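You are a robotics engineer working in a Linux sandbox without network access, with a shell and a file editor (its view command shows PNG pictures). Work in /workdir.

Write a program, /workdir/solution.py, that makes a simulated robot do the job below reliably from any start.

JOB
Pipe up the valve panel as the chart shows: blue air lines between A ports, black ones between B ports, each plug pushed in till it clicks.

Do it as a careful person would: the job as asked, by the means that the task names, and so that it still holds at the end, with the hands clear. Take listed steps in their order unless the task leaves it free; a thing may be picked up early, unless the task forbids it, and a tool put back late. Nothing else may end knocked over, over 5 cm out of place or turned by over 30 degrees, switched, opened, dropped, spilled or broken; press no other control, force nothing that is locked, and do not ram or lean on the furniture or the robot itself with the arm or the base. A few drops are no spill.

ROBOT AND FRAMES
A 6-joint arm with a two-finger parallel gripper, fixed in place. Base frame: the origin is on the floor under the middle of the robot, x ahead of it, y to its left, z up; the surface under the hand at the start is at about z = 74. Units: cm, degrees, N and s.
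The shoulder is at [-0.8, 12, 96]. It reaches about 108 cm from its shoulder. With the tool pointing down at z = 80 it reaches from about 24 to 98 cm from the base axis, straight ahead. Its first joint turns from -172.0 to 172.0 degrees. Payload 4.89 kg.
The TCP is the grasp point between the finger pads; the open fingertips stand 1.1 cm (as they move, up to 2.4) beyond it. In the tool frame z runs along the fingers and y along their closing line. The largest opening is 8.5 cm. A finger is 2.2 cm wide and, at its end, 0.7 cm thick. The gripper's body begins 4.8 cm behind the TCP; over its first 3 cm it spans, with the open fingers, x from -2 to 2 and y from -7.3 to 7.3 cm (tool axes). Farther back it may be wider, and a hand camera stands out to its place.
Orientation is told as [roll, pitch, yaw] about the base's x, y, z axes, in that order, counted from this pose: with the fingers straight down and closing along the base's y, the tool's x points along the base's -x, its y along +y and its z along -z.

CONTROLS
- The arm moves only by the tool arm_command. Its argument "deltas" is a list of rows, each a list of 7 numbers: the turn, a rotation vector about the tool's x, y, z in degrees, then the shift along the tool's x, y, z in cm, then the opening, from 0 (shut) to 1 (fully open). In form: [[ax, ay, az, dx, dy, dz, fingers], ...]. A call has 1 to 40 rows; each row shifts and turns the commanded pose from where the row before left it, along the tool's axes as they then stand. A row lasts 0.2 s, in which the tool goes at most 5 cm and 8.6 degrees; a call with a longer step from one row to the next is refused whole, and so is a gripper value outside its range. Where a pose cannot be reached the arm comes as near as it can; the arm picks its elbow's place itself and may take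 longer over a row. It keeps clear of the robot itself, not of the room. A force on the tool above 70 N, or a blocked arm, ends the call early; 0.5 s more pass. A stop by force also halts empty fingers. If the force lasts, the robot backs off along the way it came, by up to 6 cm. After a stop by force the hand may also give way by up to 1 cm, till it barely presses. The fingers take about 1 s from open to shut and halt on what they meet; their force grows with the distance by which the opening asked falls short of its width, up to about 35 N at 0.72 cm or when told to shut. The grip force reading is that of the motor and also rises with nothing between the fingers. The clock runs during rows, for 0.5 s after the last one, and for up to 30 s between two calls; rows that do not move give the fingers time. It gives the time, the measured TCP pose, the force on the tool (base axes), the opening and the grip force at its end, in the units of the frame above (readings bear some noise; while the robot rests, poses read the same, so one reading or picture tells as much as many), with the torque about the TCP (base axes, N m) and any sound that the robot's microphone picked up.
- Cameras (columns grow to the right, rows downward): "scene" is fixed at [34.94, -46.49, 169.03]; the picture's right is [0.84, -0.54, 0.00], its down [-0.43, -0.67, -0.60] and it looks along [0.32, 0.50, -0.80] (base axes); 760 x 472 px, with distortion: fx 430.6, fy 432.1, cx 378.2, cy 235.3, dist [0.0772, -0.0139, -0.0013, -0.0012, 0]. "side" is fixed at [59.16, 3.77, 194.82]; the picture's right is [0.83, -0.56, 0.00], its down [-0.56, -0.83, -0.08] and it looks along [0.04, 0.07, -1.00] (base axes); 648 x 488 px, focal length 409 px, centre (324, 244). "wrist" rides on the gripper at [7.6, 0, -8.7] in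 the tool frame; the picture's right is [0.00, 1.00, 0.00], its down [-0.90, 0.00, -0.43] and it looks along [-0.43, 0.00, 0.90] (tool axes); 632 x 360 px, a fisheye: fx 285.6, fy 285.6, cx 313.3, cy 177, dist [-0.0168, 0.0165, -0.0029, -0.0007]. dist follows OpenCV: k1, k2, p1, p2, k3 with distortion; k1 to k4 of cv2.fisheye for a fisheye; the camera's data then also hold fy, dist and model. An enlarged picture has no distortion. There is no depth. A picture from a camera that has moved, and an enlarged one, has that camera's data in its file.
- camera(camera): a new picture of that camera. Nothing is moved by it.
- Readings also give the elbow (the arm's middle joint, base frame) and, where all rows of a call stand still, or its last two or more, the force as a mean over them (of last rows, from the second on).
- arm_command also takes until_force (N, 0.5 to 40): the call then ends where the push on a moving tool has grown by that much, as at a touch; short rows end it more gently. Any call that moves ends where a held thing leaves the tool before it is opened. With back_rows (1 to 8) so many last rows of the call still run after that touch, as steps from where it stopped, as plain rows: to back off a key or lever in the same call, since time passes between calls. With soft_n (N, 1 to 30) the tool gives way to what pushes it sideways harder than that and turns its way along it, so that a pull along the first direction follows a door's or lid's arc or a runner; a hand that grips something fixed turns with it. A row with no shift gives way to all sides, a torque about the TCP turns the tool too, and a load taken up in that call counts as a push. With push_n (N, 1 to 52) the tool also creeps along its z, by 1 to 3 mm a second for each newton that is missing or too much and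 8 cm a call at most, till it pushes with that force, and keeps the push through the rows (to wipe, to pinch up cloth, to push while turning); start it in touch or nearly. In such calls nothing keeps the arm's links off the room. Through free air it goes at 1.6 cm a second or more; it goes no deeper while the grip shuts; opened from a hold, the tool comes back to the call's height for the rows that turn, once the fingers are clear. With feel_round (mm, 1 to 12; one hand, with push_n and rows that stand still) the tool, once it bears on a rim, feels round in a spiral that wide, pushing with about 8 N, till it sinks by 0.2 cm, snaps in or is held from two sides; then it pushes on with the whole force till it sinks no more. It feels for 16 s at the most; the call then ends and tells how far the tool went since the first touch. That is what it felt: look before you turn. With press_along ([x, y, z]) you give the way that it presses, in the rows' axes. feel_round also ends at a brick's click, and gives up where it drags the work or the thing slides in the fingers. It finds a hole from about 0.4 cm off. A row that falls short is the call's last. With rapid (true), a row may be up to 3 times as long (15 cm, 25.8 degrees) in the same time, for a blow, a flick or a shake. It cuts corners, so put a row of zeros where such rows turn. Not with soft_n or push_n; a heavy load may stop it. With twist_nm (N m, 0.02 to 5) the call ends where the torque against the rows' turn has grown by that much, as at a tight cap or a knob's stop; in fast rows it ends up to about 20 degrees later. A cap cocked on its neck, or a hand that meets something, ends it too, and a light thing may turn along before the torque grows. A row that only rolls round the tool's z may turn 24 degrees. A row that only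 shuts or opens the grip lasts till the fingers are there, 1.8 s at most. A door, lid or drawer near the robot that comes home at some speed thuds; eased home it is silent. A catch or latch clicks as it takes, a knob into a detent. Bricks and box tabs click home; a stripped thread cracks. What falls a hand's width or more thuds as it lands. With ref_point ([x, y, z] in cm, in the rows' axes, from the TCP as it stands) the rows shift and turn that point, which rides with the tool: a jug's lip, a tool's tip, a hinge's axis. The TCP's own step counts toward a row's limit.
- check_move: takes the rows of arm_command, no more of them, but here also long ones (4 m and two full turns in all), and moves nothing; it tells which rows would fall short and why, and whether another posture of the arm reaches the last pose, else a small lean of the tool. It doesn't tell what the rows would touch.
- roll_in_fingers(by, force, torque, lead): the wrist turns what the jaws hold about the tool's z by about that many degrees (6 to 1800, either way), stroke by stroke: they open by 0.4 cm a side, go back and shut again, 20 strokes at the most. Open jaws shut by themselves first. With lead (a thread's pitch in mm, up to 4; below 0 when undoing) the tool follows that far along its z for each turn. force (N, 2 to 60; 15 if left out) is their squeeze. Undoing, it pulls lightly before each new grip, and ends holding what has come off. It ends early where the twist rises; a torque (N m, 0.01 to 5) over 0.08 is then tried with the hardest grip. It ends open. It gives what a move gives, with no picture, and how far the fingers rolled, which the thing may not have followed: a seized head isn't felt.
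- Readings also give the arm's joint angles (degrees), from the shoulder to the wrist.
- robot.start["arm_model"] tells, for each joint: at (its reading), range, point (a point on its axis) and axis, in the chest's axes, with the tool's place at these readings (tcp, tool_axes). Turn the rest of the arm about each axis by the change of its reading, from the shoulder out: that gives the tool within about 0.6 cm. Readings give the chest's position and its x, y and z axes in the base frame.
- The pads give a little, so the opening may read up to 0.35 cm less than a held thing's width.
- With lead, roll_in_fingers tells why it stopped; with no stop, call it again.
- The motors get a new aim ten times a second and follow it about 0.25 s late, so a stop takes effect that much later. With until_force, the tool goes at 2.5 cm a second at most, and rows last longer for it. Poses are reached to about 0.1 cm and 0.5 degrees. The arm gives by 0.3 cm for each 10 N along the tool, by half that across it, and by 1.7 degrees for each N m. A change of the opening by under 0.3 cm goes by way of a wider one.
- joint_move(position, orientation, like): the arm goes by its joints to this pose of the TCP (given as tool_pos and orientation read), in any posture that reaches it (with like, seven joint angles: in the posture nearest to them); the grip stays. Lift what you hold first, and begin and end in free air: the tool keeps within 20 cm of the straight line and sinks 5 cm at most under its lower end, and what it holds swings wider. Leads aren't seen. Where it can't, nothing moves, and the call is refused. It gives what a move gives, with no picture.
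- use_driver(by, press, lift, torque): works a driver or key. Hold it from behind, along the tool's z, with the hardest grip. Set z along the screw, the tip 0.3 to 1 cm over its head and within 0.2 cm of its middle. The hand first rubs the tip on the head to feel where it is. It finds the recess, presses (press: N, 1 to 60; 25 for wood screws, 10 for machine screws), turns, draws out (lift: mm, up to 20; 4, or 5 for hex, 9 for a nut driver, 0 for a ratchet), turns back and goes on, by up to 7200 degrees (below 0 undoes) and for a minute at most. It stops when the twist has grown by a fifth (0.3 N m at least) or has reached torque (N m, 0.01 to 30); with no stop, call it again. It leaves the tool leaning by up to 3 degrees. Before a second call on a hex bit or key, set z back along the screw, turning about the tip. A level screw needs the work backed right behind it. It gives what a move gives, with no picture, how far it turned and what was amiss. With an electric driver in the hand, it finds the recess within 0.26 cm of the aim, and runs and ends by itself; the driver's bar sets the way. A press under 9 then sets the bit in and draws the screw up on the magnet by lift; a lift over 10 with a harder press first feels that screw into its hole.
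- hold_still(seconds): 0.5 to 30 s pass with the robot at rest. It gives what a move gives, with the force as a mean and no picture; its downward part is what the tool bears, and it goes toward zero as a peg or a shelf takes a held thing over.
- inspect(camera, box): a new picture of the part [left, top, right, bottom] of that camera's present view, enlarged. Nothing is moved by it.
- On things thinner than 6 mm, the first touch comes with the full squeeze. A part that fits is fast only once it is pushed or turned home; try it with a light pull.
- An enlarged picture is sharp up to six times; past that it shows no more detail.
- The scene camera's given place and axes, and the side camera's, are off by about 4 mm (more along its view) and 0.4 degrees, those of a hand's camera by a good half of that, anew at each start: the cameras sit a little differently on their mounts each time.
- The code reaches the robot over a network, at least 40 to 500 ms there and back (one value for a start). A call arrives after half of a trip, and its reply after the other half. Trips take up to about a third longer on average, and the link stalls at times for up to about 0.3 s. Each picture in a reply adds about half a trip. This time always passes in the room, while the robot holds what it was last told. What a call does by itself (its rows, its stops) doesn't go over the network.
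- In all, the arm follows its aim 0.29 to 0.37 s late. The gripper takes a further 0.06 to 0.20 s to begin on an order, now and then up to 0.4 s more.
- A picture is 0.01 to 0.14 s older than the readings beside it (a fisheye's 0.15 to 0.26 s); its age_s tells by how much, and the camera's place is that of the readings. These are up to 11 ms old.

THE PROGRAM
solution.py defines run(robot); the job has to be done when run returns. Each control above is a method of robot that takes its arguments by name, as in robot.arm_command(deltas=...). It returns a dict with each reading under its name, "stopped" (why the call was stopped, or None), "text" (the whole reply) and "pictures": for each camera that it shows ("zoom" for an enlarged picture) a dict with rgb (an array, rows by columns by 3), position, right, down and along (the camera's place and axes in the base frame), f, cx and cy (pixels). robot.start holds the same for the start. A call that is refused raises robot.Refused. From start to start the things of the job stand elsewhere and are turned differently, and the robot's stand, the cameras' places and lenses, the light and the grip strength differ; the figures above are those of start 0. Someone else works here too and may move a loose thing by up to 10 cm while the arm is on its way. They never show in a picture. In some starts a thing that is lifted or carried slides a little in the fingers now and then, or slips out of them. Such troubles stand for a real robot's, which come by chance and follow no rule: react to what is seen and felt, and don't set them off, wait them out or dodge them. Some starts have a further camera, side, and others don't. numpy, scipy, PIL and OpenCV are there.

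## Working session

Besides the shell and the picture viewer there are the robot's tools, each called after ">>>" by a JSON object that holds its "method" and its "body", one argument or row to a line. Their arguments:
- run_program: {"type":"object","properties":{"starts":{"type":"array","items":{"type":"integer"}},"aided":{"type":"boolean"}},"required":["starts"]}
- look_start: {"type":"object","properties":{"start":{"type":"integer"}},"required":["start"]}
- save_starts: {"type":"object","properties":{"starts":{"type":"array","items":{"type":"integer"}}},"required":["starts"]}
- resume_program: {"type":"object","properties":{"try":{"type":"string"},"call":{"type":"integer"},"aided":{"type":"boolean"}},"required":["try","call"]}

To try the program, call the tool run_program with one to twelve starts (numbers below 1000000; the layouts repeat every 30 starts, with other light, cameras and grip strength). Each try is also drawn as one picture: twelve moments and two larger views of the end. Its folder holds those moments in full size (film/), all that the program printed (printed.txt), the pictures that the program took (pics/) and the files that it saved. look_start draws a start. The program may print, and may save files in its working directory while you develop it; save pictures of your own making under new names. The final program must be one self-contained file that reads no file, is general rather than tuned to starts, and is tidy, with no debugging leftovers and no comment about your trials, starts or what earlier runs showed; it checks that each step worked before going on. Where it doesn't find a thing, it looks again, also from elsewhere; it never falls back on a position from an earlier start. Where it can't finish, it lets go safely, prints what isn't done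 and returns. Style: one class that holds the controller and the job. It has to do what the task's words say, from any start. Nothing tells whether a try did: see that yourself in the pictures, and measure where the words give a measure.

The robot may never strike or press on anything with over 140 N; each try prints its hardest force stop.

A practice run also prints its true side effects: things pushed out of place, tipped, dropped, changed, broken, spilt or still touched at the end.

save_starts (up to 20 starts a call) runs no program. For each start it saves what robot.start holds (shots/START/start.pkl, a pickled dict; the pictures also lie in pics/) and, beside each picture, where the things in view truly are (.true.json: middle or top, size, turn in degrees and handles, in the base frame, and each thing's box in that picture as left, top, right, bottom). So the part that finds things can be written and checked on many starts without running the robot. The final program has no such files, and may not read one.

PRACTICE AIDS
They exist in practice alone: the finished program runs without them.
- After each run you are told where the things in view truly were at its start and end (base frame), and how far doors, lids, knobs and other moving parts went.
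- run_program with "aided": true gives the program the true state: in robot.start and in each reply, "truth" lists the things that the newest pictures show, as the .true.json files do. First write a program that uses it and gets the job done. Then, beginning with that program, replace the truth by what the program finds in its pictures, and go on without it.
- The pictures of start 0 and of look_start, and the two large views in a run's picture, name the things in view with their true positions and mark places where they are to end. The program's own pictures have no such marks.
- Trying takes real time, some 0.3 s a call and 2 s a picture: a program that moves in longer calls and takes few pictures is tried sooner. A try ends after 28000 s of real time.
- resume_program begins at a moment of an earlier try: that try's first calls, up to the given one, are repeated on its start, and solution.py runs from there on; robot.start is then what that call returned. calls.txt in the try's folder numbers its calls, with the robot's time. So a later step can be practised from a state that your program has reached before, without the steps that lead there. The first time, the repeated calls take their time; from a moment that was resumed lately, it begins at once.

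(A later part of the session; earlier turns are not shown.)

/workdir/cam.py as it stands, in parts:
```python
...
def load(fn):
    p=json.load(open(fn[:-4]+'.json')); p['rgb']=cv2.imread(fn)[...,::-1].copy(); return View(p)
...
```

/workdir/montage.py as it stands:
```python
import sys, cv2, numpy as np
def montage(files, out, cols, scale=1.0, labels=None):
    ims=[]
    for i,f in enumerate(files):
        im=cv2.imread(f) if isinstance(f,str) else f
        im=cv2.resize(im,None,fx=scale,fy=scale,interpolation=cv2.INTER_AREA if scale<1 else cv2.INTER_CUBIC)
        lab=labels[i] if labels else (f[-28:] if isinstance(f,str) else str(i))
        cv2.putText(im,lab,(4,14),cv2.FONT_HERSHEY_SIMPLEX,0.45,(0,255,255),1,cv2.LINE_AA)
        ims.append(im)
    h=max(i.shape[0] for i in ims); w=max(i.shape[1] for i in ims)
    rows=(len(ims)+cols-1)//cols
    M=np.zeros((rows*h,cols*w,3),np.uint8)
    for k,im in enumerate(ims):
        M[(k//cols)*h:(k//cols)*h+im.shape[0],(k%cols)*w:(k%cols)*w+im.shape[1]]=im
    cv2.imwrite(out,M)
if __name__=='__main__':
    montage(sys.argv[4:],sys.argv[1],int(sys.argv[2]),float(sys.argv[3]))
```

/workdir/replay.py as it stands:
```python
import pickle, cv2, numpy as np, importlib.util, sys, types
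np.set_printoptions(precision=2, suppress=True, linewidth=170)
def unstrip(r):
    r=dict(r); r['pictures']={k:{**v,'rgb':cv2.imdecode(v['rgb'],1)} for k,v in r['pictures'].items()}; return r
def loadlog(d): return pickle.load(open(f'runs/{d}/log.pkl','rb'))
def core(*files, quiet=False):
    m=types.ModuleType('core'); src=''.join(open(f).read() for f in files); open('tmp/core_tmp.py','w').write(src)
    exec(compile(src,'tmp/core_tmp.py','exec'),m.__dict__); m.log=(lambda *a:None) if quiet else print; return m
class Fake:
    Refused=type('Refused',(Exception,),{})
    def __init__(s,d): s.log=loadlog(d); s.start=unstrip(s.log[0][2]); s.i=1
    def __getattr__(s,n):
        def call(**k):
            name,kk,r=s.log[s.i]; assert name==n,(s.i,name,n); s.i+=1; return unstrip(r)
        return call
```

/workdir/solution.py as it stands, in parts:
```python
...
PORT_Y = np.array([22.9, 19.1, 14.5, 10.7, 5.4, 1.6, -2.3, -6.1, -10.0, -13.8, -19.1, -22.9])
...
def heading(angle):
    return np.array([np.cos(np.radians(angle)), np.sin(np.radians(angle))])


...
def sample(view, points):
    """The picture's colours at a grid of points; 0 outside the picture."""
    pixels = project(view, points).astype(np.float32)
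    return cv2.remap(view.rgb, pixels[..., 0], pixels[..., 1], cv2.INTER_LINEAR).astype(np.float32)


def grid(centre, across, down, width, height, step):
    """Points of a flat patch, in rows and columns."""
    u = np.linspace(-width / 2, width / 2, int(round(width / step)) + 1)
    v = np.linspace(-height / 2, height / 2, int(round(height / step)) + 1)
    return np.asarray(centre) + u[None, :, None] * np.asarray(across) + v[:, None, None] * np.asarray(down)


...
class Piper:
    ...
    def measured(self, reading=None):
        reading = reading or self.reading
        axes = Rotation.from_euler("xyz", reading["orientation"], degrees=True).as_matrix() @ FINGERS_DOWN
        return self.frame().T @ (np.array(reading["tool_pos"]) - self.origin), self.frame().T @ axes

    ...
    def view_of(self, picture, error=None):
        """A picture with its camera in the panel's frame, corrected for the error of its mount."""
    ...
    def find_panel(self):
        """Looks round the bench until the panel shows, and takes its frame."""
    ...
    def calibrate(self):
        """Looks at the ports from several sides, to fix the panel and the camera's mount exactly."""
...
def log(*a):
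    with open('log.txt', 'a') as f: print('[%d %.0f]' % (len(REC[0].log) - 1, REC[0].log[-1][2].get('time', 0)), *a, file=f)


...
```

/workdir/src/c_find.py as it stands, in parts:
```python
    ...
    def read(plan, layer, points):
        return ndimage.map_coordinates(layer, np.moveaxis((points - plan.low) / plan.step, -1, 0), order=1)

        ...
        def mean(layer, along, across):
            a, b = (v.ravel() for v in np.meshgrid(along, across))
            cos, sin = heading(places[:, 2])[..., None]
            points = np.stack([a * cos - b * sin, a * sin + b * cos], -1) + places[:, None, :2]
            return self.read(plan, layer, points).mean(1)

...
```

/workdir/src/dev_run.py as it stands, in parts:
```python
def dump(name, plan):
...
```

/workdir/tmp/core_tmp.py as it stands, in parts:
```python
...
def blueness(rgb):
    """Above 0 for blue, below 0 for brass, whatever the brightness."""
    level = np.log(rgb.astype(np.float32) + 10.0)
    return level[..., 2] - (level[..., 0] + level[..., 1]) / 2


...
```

View /workdir/tmp/m.png

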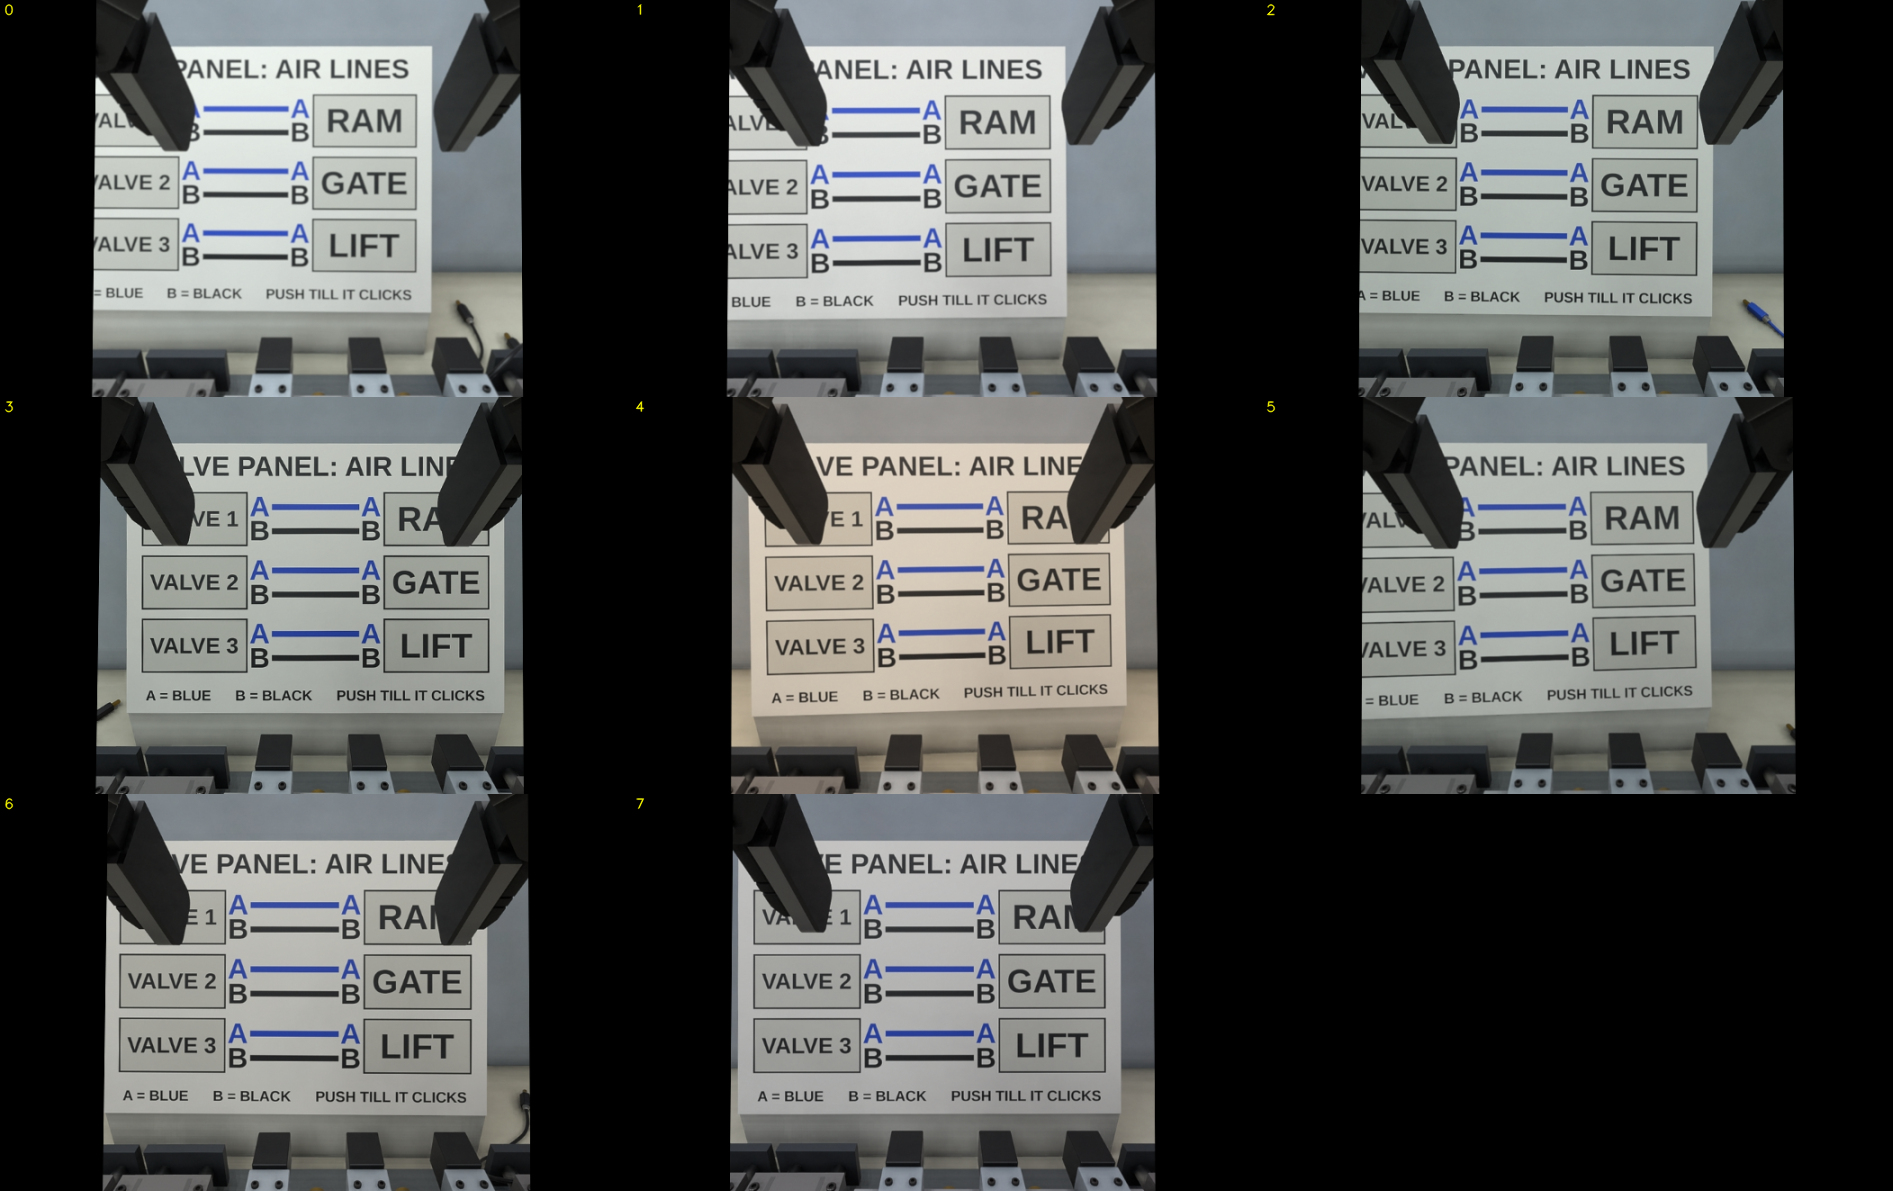

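```bash
cd /workdir && cp runs/011_start4/solution.py tmp/sol011.py && cat > t11.py <<'EOF'
from replay import *
from montage import montage
import re
m=core('tmp/sol011.py',quiet=True); m.dump=lambda *a:None
out=[]
for d in ('011_start4','011_start11','011_start16'):
    f=Fake(d); p=m.Piper(f); p.find_panel(); p.calibrate()
    T=open(f'runs/{d}/log.txt').read().split('\n')
    L=f.log; cur=None
    for line in T:
        g=re.match(r'\[(\d+) ',line)
        if not g: continue
        i=int(g.group(1))
        if ' pick ' in line:
            a=re.search(r'at=array\(\[(.*?),(.*?)\]\), heading=np.float64\((.*?)\)',line); cur=dict(run=d,at=np.array([float(a[1]),float(a[2])]),h=float(a[3]),colour=int(re.search('colour=(\d)',line)[1]),close=i); out.append(cur)
            p.reading=L[i-1][2]; cur['closeview']=p.view_of(unstrip(L[i][2])['pictures']['zoom'])
        if ' shut ' in line:
            p.reading=L[i][2]; cur['shut']=(p.measured(),p.view_of(unstrip(L[i+1][2])['pictures']['zoom'])); cur['w']=p.reading['gripper_width']
        if ' pre ' in line:
            j=max(k for k in range(i) if L[k][0]=='inspect'); p.reading=L[j-1][2]; cur['pre']=(p.measured(),p.view_of(unstrip(L[j][2])['pictures']['zoom'])); cur['port']=int(line.split()[3])
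        if ' push ' in line: cur['snap']='snap' in line
        if ' pull ' in line: p.reading=L[i+2][2]; cur['seat']=p.measured()[0]
    st=dict(p.__dict__); del st['robot']
    for c in out: c.setdefault('st',st)
pickle.dump(out,open('tmp/holds.pkl','wb'))
ims=[]
for c in out:
    (pos,ax),v=c['shut']; z0=pos[2]-74.6
    tip=ax.T@(np.r_[c['at']+2.3*m.heading(c['h']),74.6]-pos)
    row=[]
    for key in ('shut','pre'):
        (pos,ax),v=c[key]
        P=m.grid((tip[0]+2.3,0,z0),(0,1,0),(-1,0,0),2.0,7.6,0.025); row.append(m.sample(v,pos+P@ax.T))
    ims.append(np.hstack(row).astype(np.uint8)[...,::-1].copy())
    print(len(ims)-1,c['run'][-2:],c['colour'],c['w'],c['snap'],tip,'seat tip',np.array([-(1.2-c['seat'][0]),c['seat'][1]-m.PORT_Y[c['port']],c['seat'][2]-77.55]))
montage(ims,'tmp/m.png',11,1.1)
EOF
python3 t11.py
```

```text
0 t4 0 1.39 True [-3.03 -0.05  1.88] seat tip [-2.97 -0.07  1.92]
1 t4 0 1.41 True [-2.93  0.08  1.96] seat tip [-2.81 -0.03  1.94]
2 t4 0 1.42 True [-3.05 -0.05  1.86] seat tip [-2.92 -0.07  1.91]
3 t4 0 1.4 False [-2.84  0.47  2.13] seat tip [-3.39 -0.09  1.42]
4 t4 1 1.39 True [-3.02  0.07  1.92] seat tip [-2.99 -0.05  1.82]
5 t4 0 1.41 True [-2.96 -0.02  1.88] seat tip [-2.95 -0.03  1.91]
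6 t4 0 1.41 True [-3.03  0.06  1.84] seat tip [-2.96 -0.01  1.81]
7 t4 1 1.41 True [-2.96  0.02  1.98] seat tip [-3.09  0.02  1.99]
8 t4 1 1.4 True [-3.08  0.13  1.87] seat tip [-3.27 -0.04  2.01]
9 11 0 1.41 True [-3.05 -0.02  1.91] seat tip [-3.09 -0.03  1.88]
10 11 0 1.4 True [-3.06 -0.    1.94] seat tip [-3.    0.04  1.89]
11 11 0 1.41 False [-3.01  0.07  1.97] seat tip [-8.91 27.16 42.9 ]
12 11 1 1.39 True [-2.99 -0.11  1.9 ] seat tip [-2.9   0.02  1.87]
13 11 1 1.2 False [-3.02  0.05  1.89] seat tip [-2.84  0.06  1.56]
14 11 0 1.4 True [-3.02 -0.04  1.9 ] seat tip [-2.95  0.04  1.85]
15 11 0 1.38 True [-3.06  0.07  1.95] seat tip [-2.83  0.03  1.98]
16 11 1 1.4 True [-2.93  0.06  1.91] seat tip [-2.84 -0.04  1.87]
17 11 1 1.28 True [-3.01 -0.02  2.26] seat tip [-2.83  0.05  2.3 ]
18 11 1 1.4 True [-2.92 -0.    1.9 ] seat tip [-2.92  0.08  1.9 ]
19 11 1 1.33 False [-2.9   0.17  2.46] seat tip [-2.91 -0.17  2.61]
20 11 1 1.19 True [-2.91 -0.06  1.9 ] seat tip [-2.75  0.05  1.82]
21 16 0 1.41 True [-3.02  0.02  1.87] seat tip [-2.9   0.02  1.85]
22 16 0 1.39 True [-3.01  0.07  1.94] seat tip [-3.06  0.02  1.97]
23 16 1 1.39 True [-3.07 -0.01  2.1 ] seat tip [-2.97  0.14  2.1 ]
24 16 1 1.42 True [-3.02  0.02  1.84] seat tip [-3.02 -0.07  1.94]
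25 16 0 1.4 True [-2.98 -0.    1.92] seat tip [-2.92  0.03  1.83]
26 16 0 1.4 True [-3.02  0.05  2.15] seat tip [-2.87  0.08  2.22]
27 16 1 1.42 True [-3.    0.01  1.85] seat tip [-2.9   0.02  1.9 ]
28 16 1 1.24 True [-3.04 -0.09  2.2 ] seat tip [-2.98 -0.01  2.08]
29 16 0 1.4 True [-3.02 -0.03  2.03] seat tip [-2.88  0.04  2.09]
30 16 0 1.41 True [-2.99 -0.07  1.86] seat tip [-2.74  0.01  1.89]
31 16 1 1.4 True [-2.9   0.06  2.2 ] seat tip [-2.94  0.03  2.18]
32 16 1 1.4 True [-3.03 -0.05  1.91] seat tip [-2.87  0.02  1.98]/workdir/t11.py:15: SyntaxWarning: invalid escape sequence '\d'
  a=re.search(r'at=array\(\[(.*?),(.*?)\]\), heading=np.float64\((.*?)\)',line); cur=dict(run=d,at=np.array([float(a[1]),float(a[2])]),h=float(a[3]),colour=int(re.search('colour=(\d)',line)[1]),close=i); out.append(cur)
```

View /workdir/tmp/m.png

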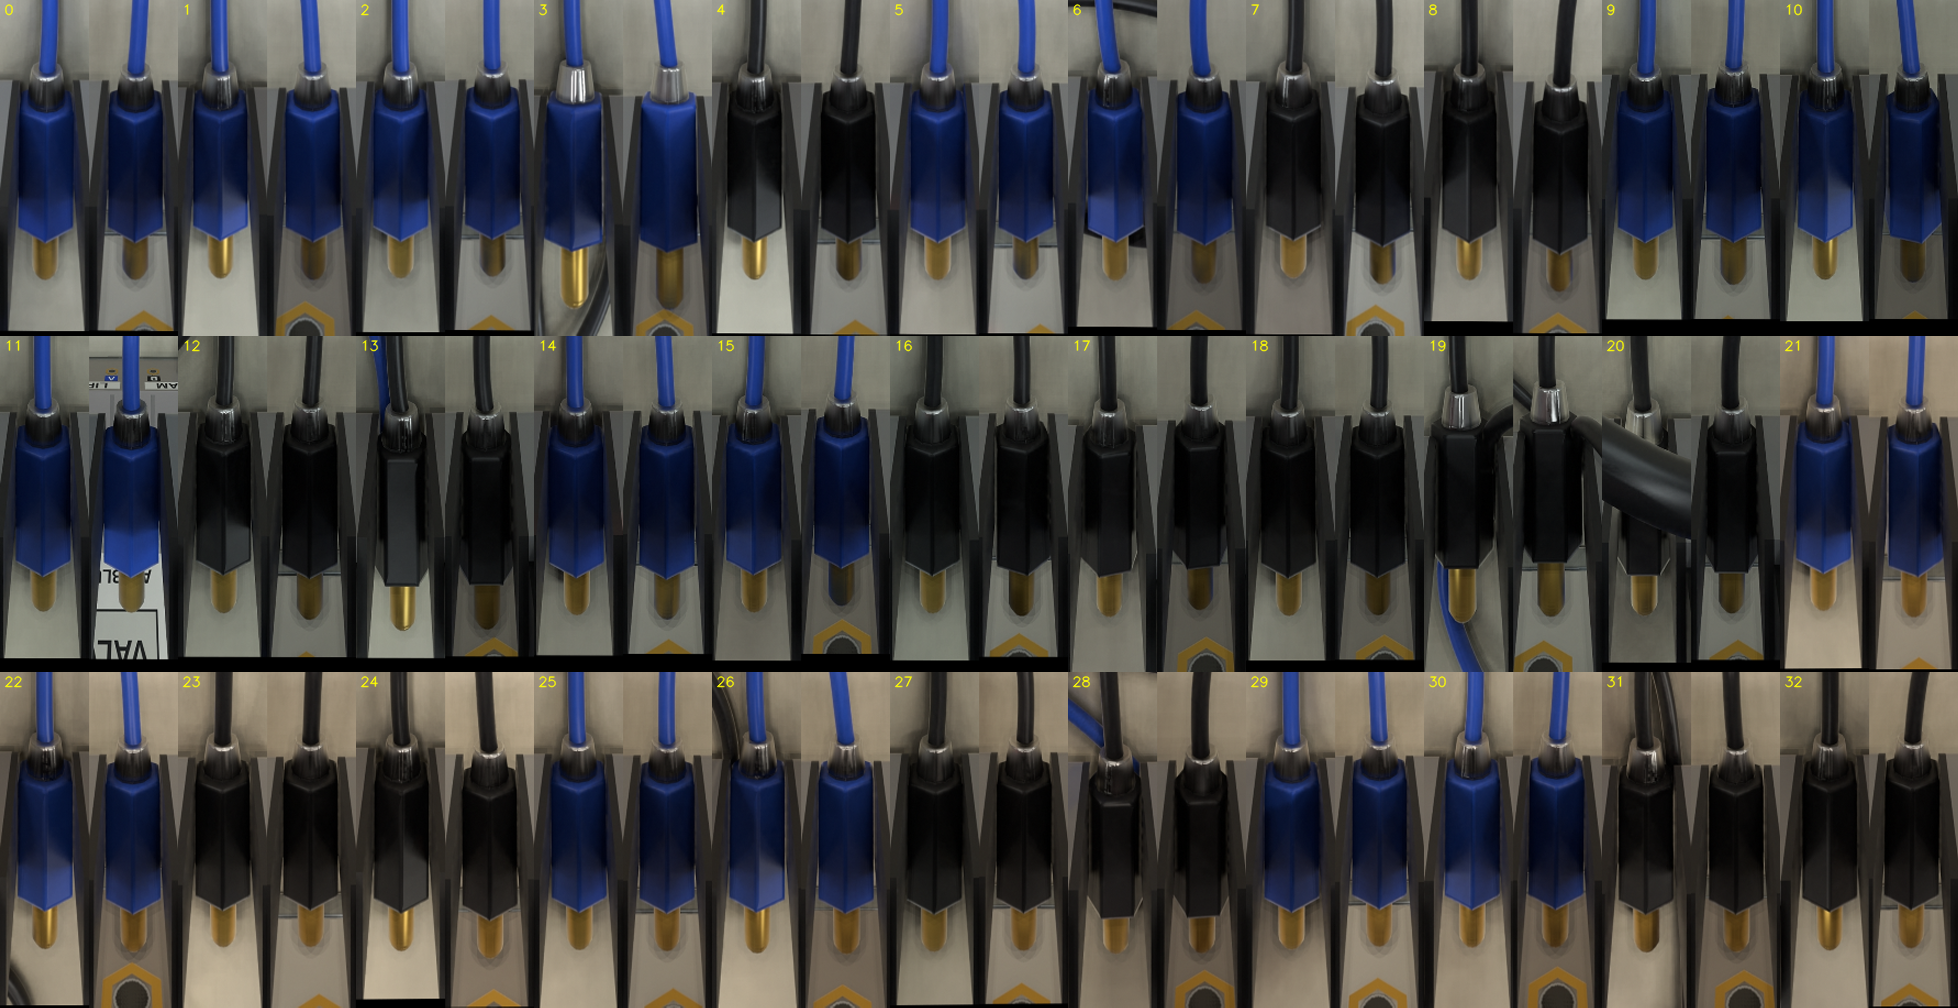

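```bash
cd /workdir && cat > t12.py <<'EOF'
from replay import *
from scipy import ndimage
m=core('tmp/sol011.py',quiet=True)
out=pickle.load(open('tmp/holds.pkl','rb'))
def feats(v,pos,ax,mid):
    step=0.02
    P=m.grid(mid,(0,1,0),(-1,0,0),1.2,8.0,step); im=m.sample(v,pos+P@ax.T)
    a=np.linspace(-4,4,len(im)); y=np.abs(np.linspace(-.6,.6,im.shape[1]))
    slope=lambda layer,cols: ndimage.gaussian_filter1d(layer[:,cols].mean(1),0.05/step,order=1)*0.05/step*2.5
    tint=slope(m.blueness(im),y<0.15); light=slope(np.log(im.mean(-1)+10),(y>0.44)&(y<0.58))
    def peak(s,lo,hi):
        k=np.argmax(np.where((a>lo)&(a<hi),s,-9)); return a[k],s[k]
    front,s1=peak(-tint,0.7,2.8); tip,s2=peak(tint,front+0.5,front+1.7); rear,s3=peak(-light,front-4.2,front-2.6)
    return np.array([rear,front,tip]),np.array([s3,s1,s2])
for i,c in enumerate(out):
    (pos,ax),v=c['shut']; z0=pos[2]-74.6
    tip=ax.T@(np.r_[c['at']+2.3*m.heading(c['h']),74.6]-pos); mid=(tip[0]+2.3,0,z0)
    r=[feats(c[k][1],*c[k][0],mid) for k in ('shut','pre')]
    seat=np.array([-(1.2-c['seat'][0]),c['seat'][2]-77.55])
    print(i,c['colour'],c['w'],'' if c['snap'] else 'FAIL',*r[0],*r[1],'len %.2f'%(r[0][0][2]-r[0][0][0]),'true dx,dz',np.array([tip[0]-seat[0],z0-seat[1]]))
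EOF
python3 t12.py
```

```text
0 0 1.39  [-1.92  1.68  2.5 ] [0.35 1.31 0.46] [-1.74  1.68  2.52] [0.86 1.06 0.29] len 4.42 true dx,dz [-0.06 -0.04]
1 0 1.41  [-1.2   1.64  2.48] [0.29 1.12 0.46] [-1.74  1.66  3.34] [0.69 1.09 0.45] len 3.68 true dx,dz [-0.11  0.01]
2 0 1.42  [-1.2   1.64  2.48] [0.39 1.2  0.42] [-1.82  1.6   2.44] [0.66 0.94 0.25] len 3.68 true dx,dz [-0.13 -0.05]
3 0 1.4 FAIL [-1.26  1.86  3.16] [0.25 1.09 0.41] [-1.3  1.9  3.5] [0.37 1.31 0.63] len 4.42 true dx,dz [0.55 0.7 ]
4 1 1.39  [-1.78  1.66  2.5 ] [0.46 0.56 0.45] [-1.72  1.7   2.52] [0.91 0.64 0.43] len 4.28 true dx,dz [-0.02  0.09]
5 0 1.41  [-1.9   1.66  2.52] [0.3  1.05 0.39] [-1.74  1.66  2.48] [0.83 1.02 0.11] len 4.42 true dx,dz [-0.02 -0.04]
6 0 1.41  [-2.06  1.66  2.52] [0.25 1.12 0.39] [-1.7   1.72  2.6 ] [0.87 1.1  0.25] len 4.58 true dx,dz [-0.06  0.03]
7 1 1.41  [-1.78  1.64  2.46] [0.57 0.62 0.39] [-1.64  1.78  3.42] [0.84 0.66 0.6 ] len 4.24 true dx,dz [ 0.13 -0.01]
8 1 1.4  [-1.74  1.68  2.52] [0.5  0.61 0.45] [-1.5   1.96  3.62] [0.87 0.66 0.67] len 4.26 true dx,dz [ 0.19 -0.13]
9 0 1.41  [-2.08  1.68  2.5 ] [0.32 1.28 0.41] [-1.8   1.66  2.62] [0.85 1.28 0.35] len 4.58 true dx,dz [0.04 0.03]
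10 0 1.4  [-2.16  1.68  2.5 ] [0.32 1.23 0.46] [-1.68  1.68  2.52] [0.89 1.31 0.29] len 4.66 true dx,dz [-0.06  0.05]
11 0 1.41 FAIL [-2.02  1.62  2.4 ] [0.27 1.23 0.4 ] [-1.74  1.64  2.44] [0.99 1.28 0.41] len 4.42 true dx,dz [  5.9  -40.93]
12 1 1.39  [-1.82  1.6   2.44] [0.49 0.67 0.42] [-1.8   1.68  2.6 ] [1.06 0.71 0.48] len 4.26 true dx,dz [-0.09  0.03]
13 1 1.2 FAIL [-1.56  1.88  2.86] [0.59 0.72 0.42] [-2.08  1.86  3.36] [0.43 0.83 0.58] len 4.42 true dx,dz [-0.18  0.33]
14 0 1.4  [-2.06  1.64  2.5 ] [0.42 1.28 0.49] [-1.76  1.68  3.36] [0.95 1.25 0.66] len 4.56 true dx,dz [-0.07  0.04]
15 0 1.38  [-2.02  1.58  2.44] [0.39 1.16 0.42] [-1.96  1.42  2.94] [0.6  0.96 0.63] len 4.46 true dx,dz [-0.22 -0.04]
16 1 1.4  [-1.24  1.62  2.46] [0.35 0.66 0.43] [-1.78  1.62  3.26] [0.77 0.75 0.58] len 3.70 true dx,dz [-0.08  0.03]
17 1 1.28  [-1.68  1.64  2.54] [0.43 0.71 0.41] [-1.8   1.48  2.38] [1.1  0.79 0.48] len 4.22 true dx,dz [-0.18 -0.05]
18 1 1.4  [-1.94  1.68  2.52] [0.39 0.66 0.47] [-1.74  1.66  3.3 ] [1.11 0.72 0.57] len 4.46 true dx,dz [-0.  0.]
19 1 1.33 FAIL [-1.74  1.48  2.66] [0.61 0.76 0.39] [-1.9   1.36  2.52] [0.54 0.64 0.37] len 4.40 true dx,dz [ 0.01 -0.16]
20 1 1.19  [-1.64  1.64  2.5 ] [0.39 0.8  0.34] [-2.    1.58  2.46] [0.53 0.73 0.38] len 4.14 true dx,dz [-0.15  0.07]
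21 0 1.41  [-1.96  1.56  2.4 ] [0.4  1.26 0.42] [-1.78  1.62  2.54] [0.81 1.17 0.52] len 4.36 true dx,dz [-0.12  0.02]
22 0 1.39  [-1.98  1.6   2.44] [0.29 1.25 0.48] [-1.72  1.66  3.1 ] [0.89 1.3  0.69] len 4.42 true dx,dz [ 0.05 -0.02]
23 1 1.39  [-1.78  1.6   2.4 ] [0.68 0.67 0.41] [-1.8   1.58  2.4 ] [0.99 0.69 0.54] len 4.18 true dx,dz [-0.1  0. ]
24 1 1.42  [-1.76  1.64  2.5 ] [0.37 0.63 0.49] [-1.62  1.82  2.66] [1.17 0.72 0.52] len 4.26 true dx,dz [ 0.   -0.09]
25 0 1.4  [-1.24  1.62  2.46] [0.29 1.25 0.44] [-1.74  1.64  2.5 ] [0.95 1.21 0.53] len 3.70 true dx,dz [-0.06  0.08]
26 0 1.4  [-1.28  1.62  2.54] [0.24 1.23 0.51] [-1.74  1.66  2.56] [0.57 1.32 0.52] len 3.82 true dx,dz [-0.14 -0.06]
27 1 1.42  [-1.72  1.68  2.5 ] [0.46 0.67 0.43] [-1.76  1.66  2.48] [1.22 0.69 0.53] len 4.22 true dx,dz [-0.11 -0.06]
28 1 1.24  [-1.76  1.8   2.54] [0.34 0.72 0.36] [-1.5   1.78  3.26] [1.32 0.79 0.65] len 4.30 true dx,dz [-0.06  0.11]
29 0 1.4  [-1.96  1.62  2.46] [0.29 1.16 0.43] [-1.8   1.56  2.4 ] [0.84 1.21 0.53] len 4.42 true dx,dz [-0.15 -0.08]
30 0 1.41  [-1.88  1.56  2.4 ] [0.36 1.11 0.41] [-1.84  1.56  3.18] [0.64 1.19 0.71] len 4.28 true dx,dz [-0.25 -0.03]
31 1 1.4  [-1.16  1.68  2.52] [0.42 0.72 0.51] [-1.68  1.68  3.34] [0.8  0.73 0.55] len 3.68 true dx,dz [0.04 0.  ]
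32 1 1.4  [-1.88  1.58  2.46] [0.45 0.56 0.36] [-1.82  1.58  2.42] [1.05 0.68 0.47] len 4.34 true dx,dz [-0.16 -0.06]
```

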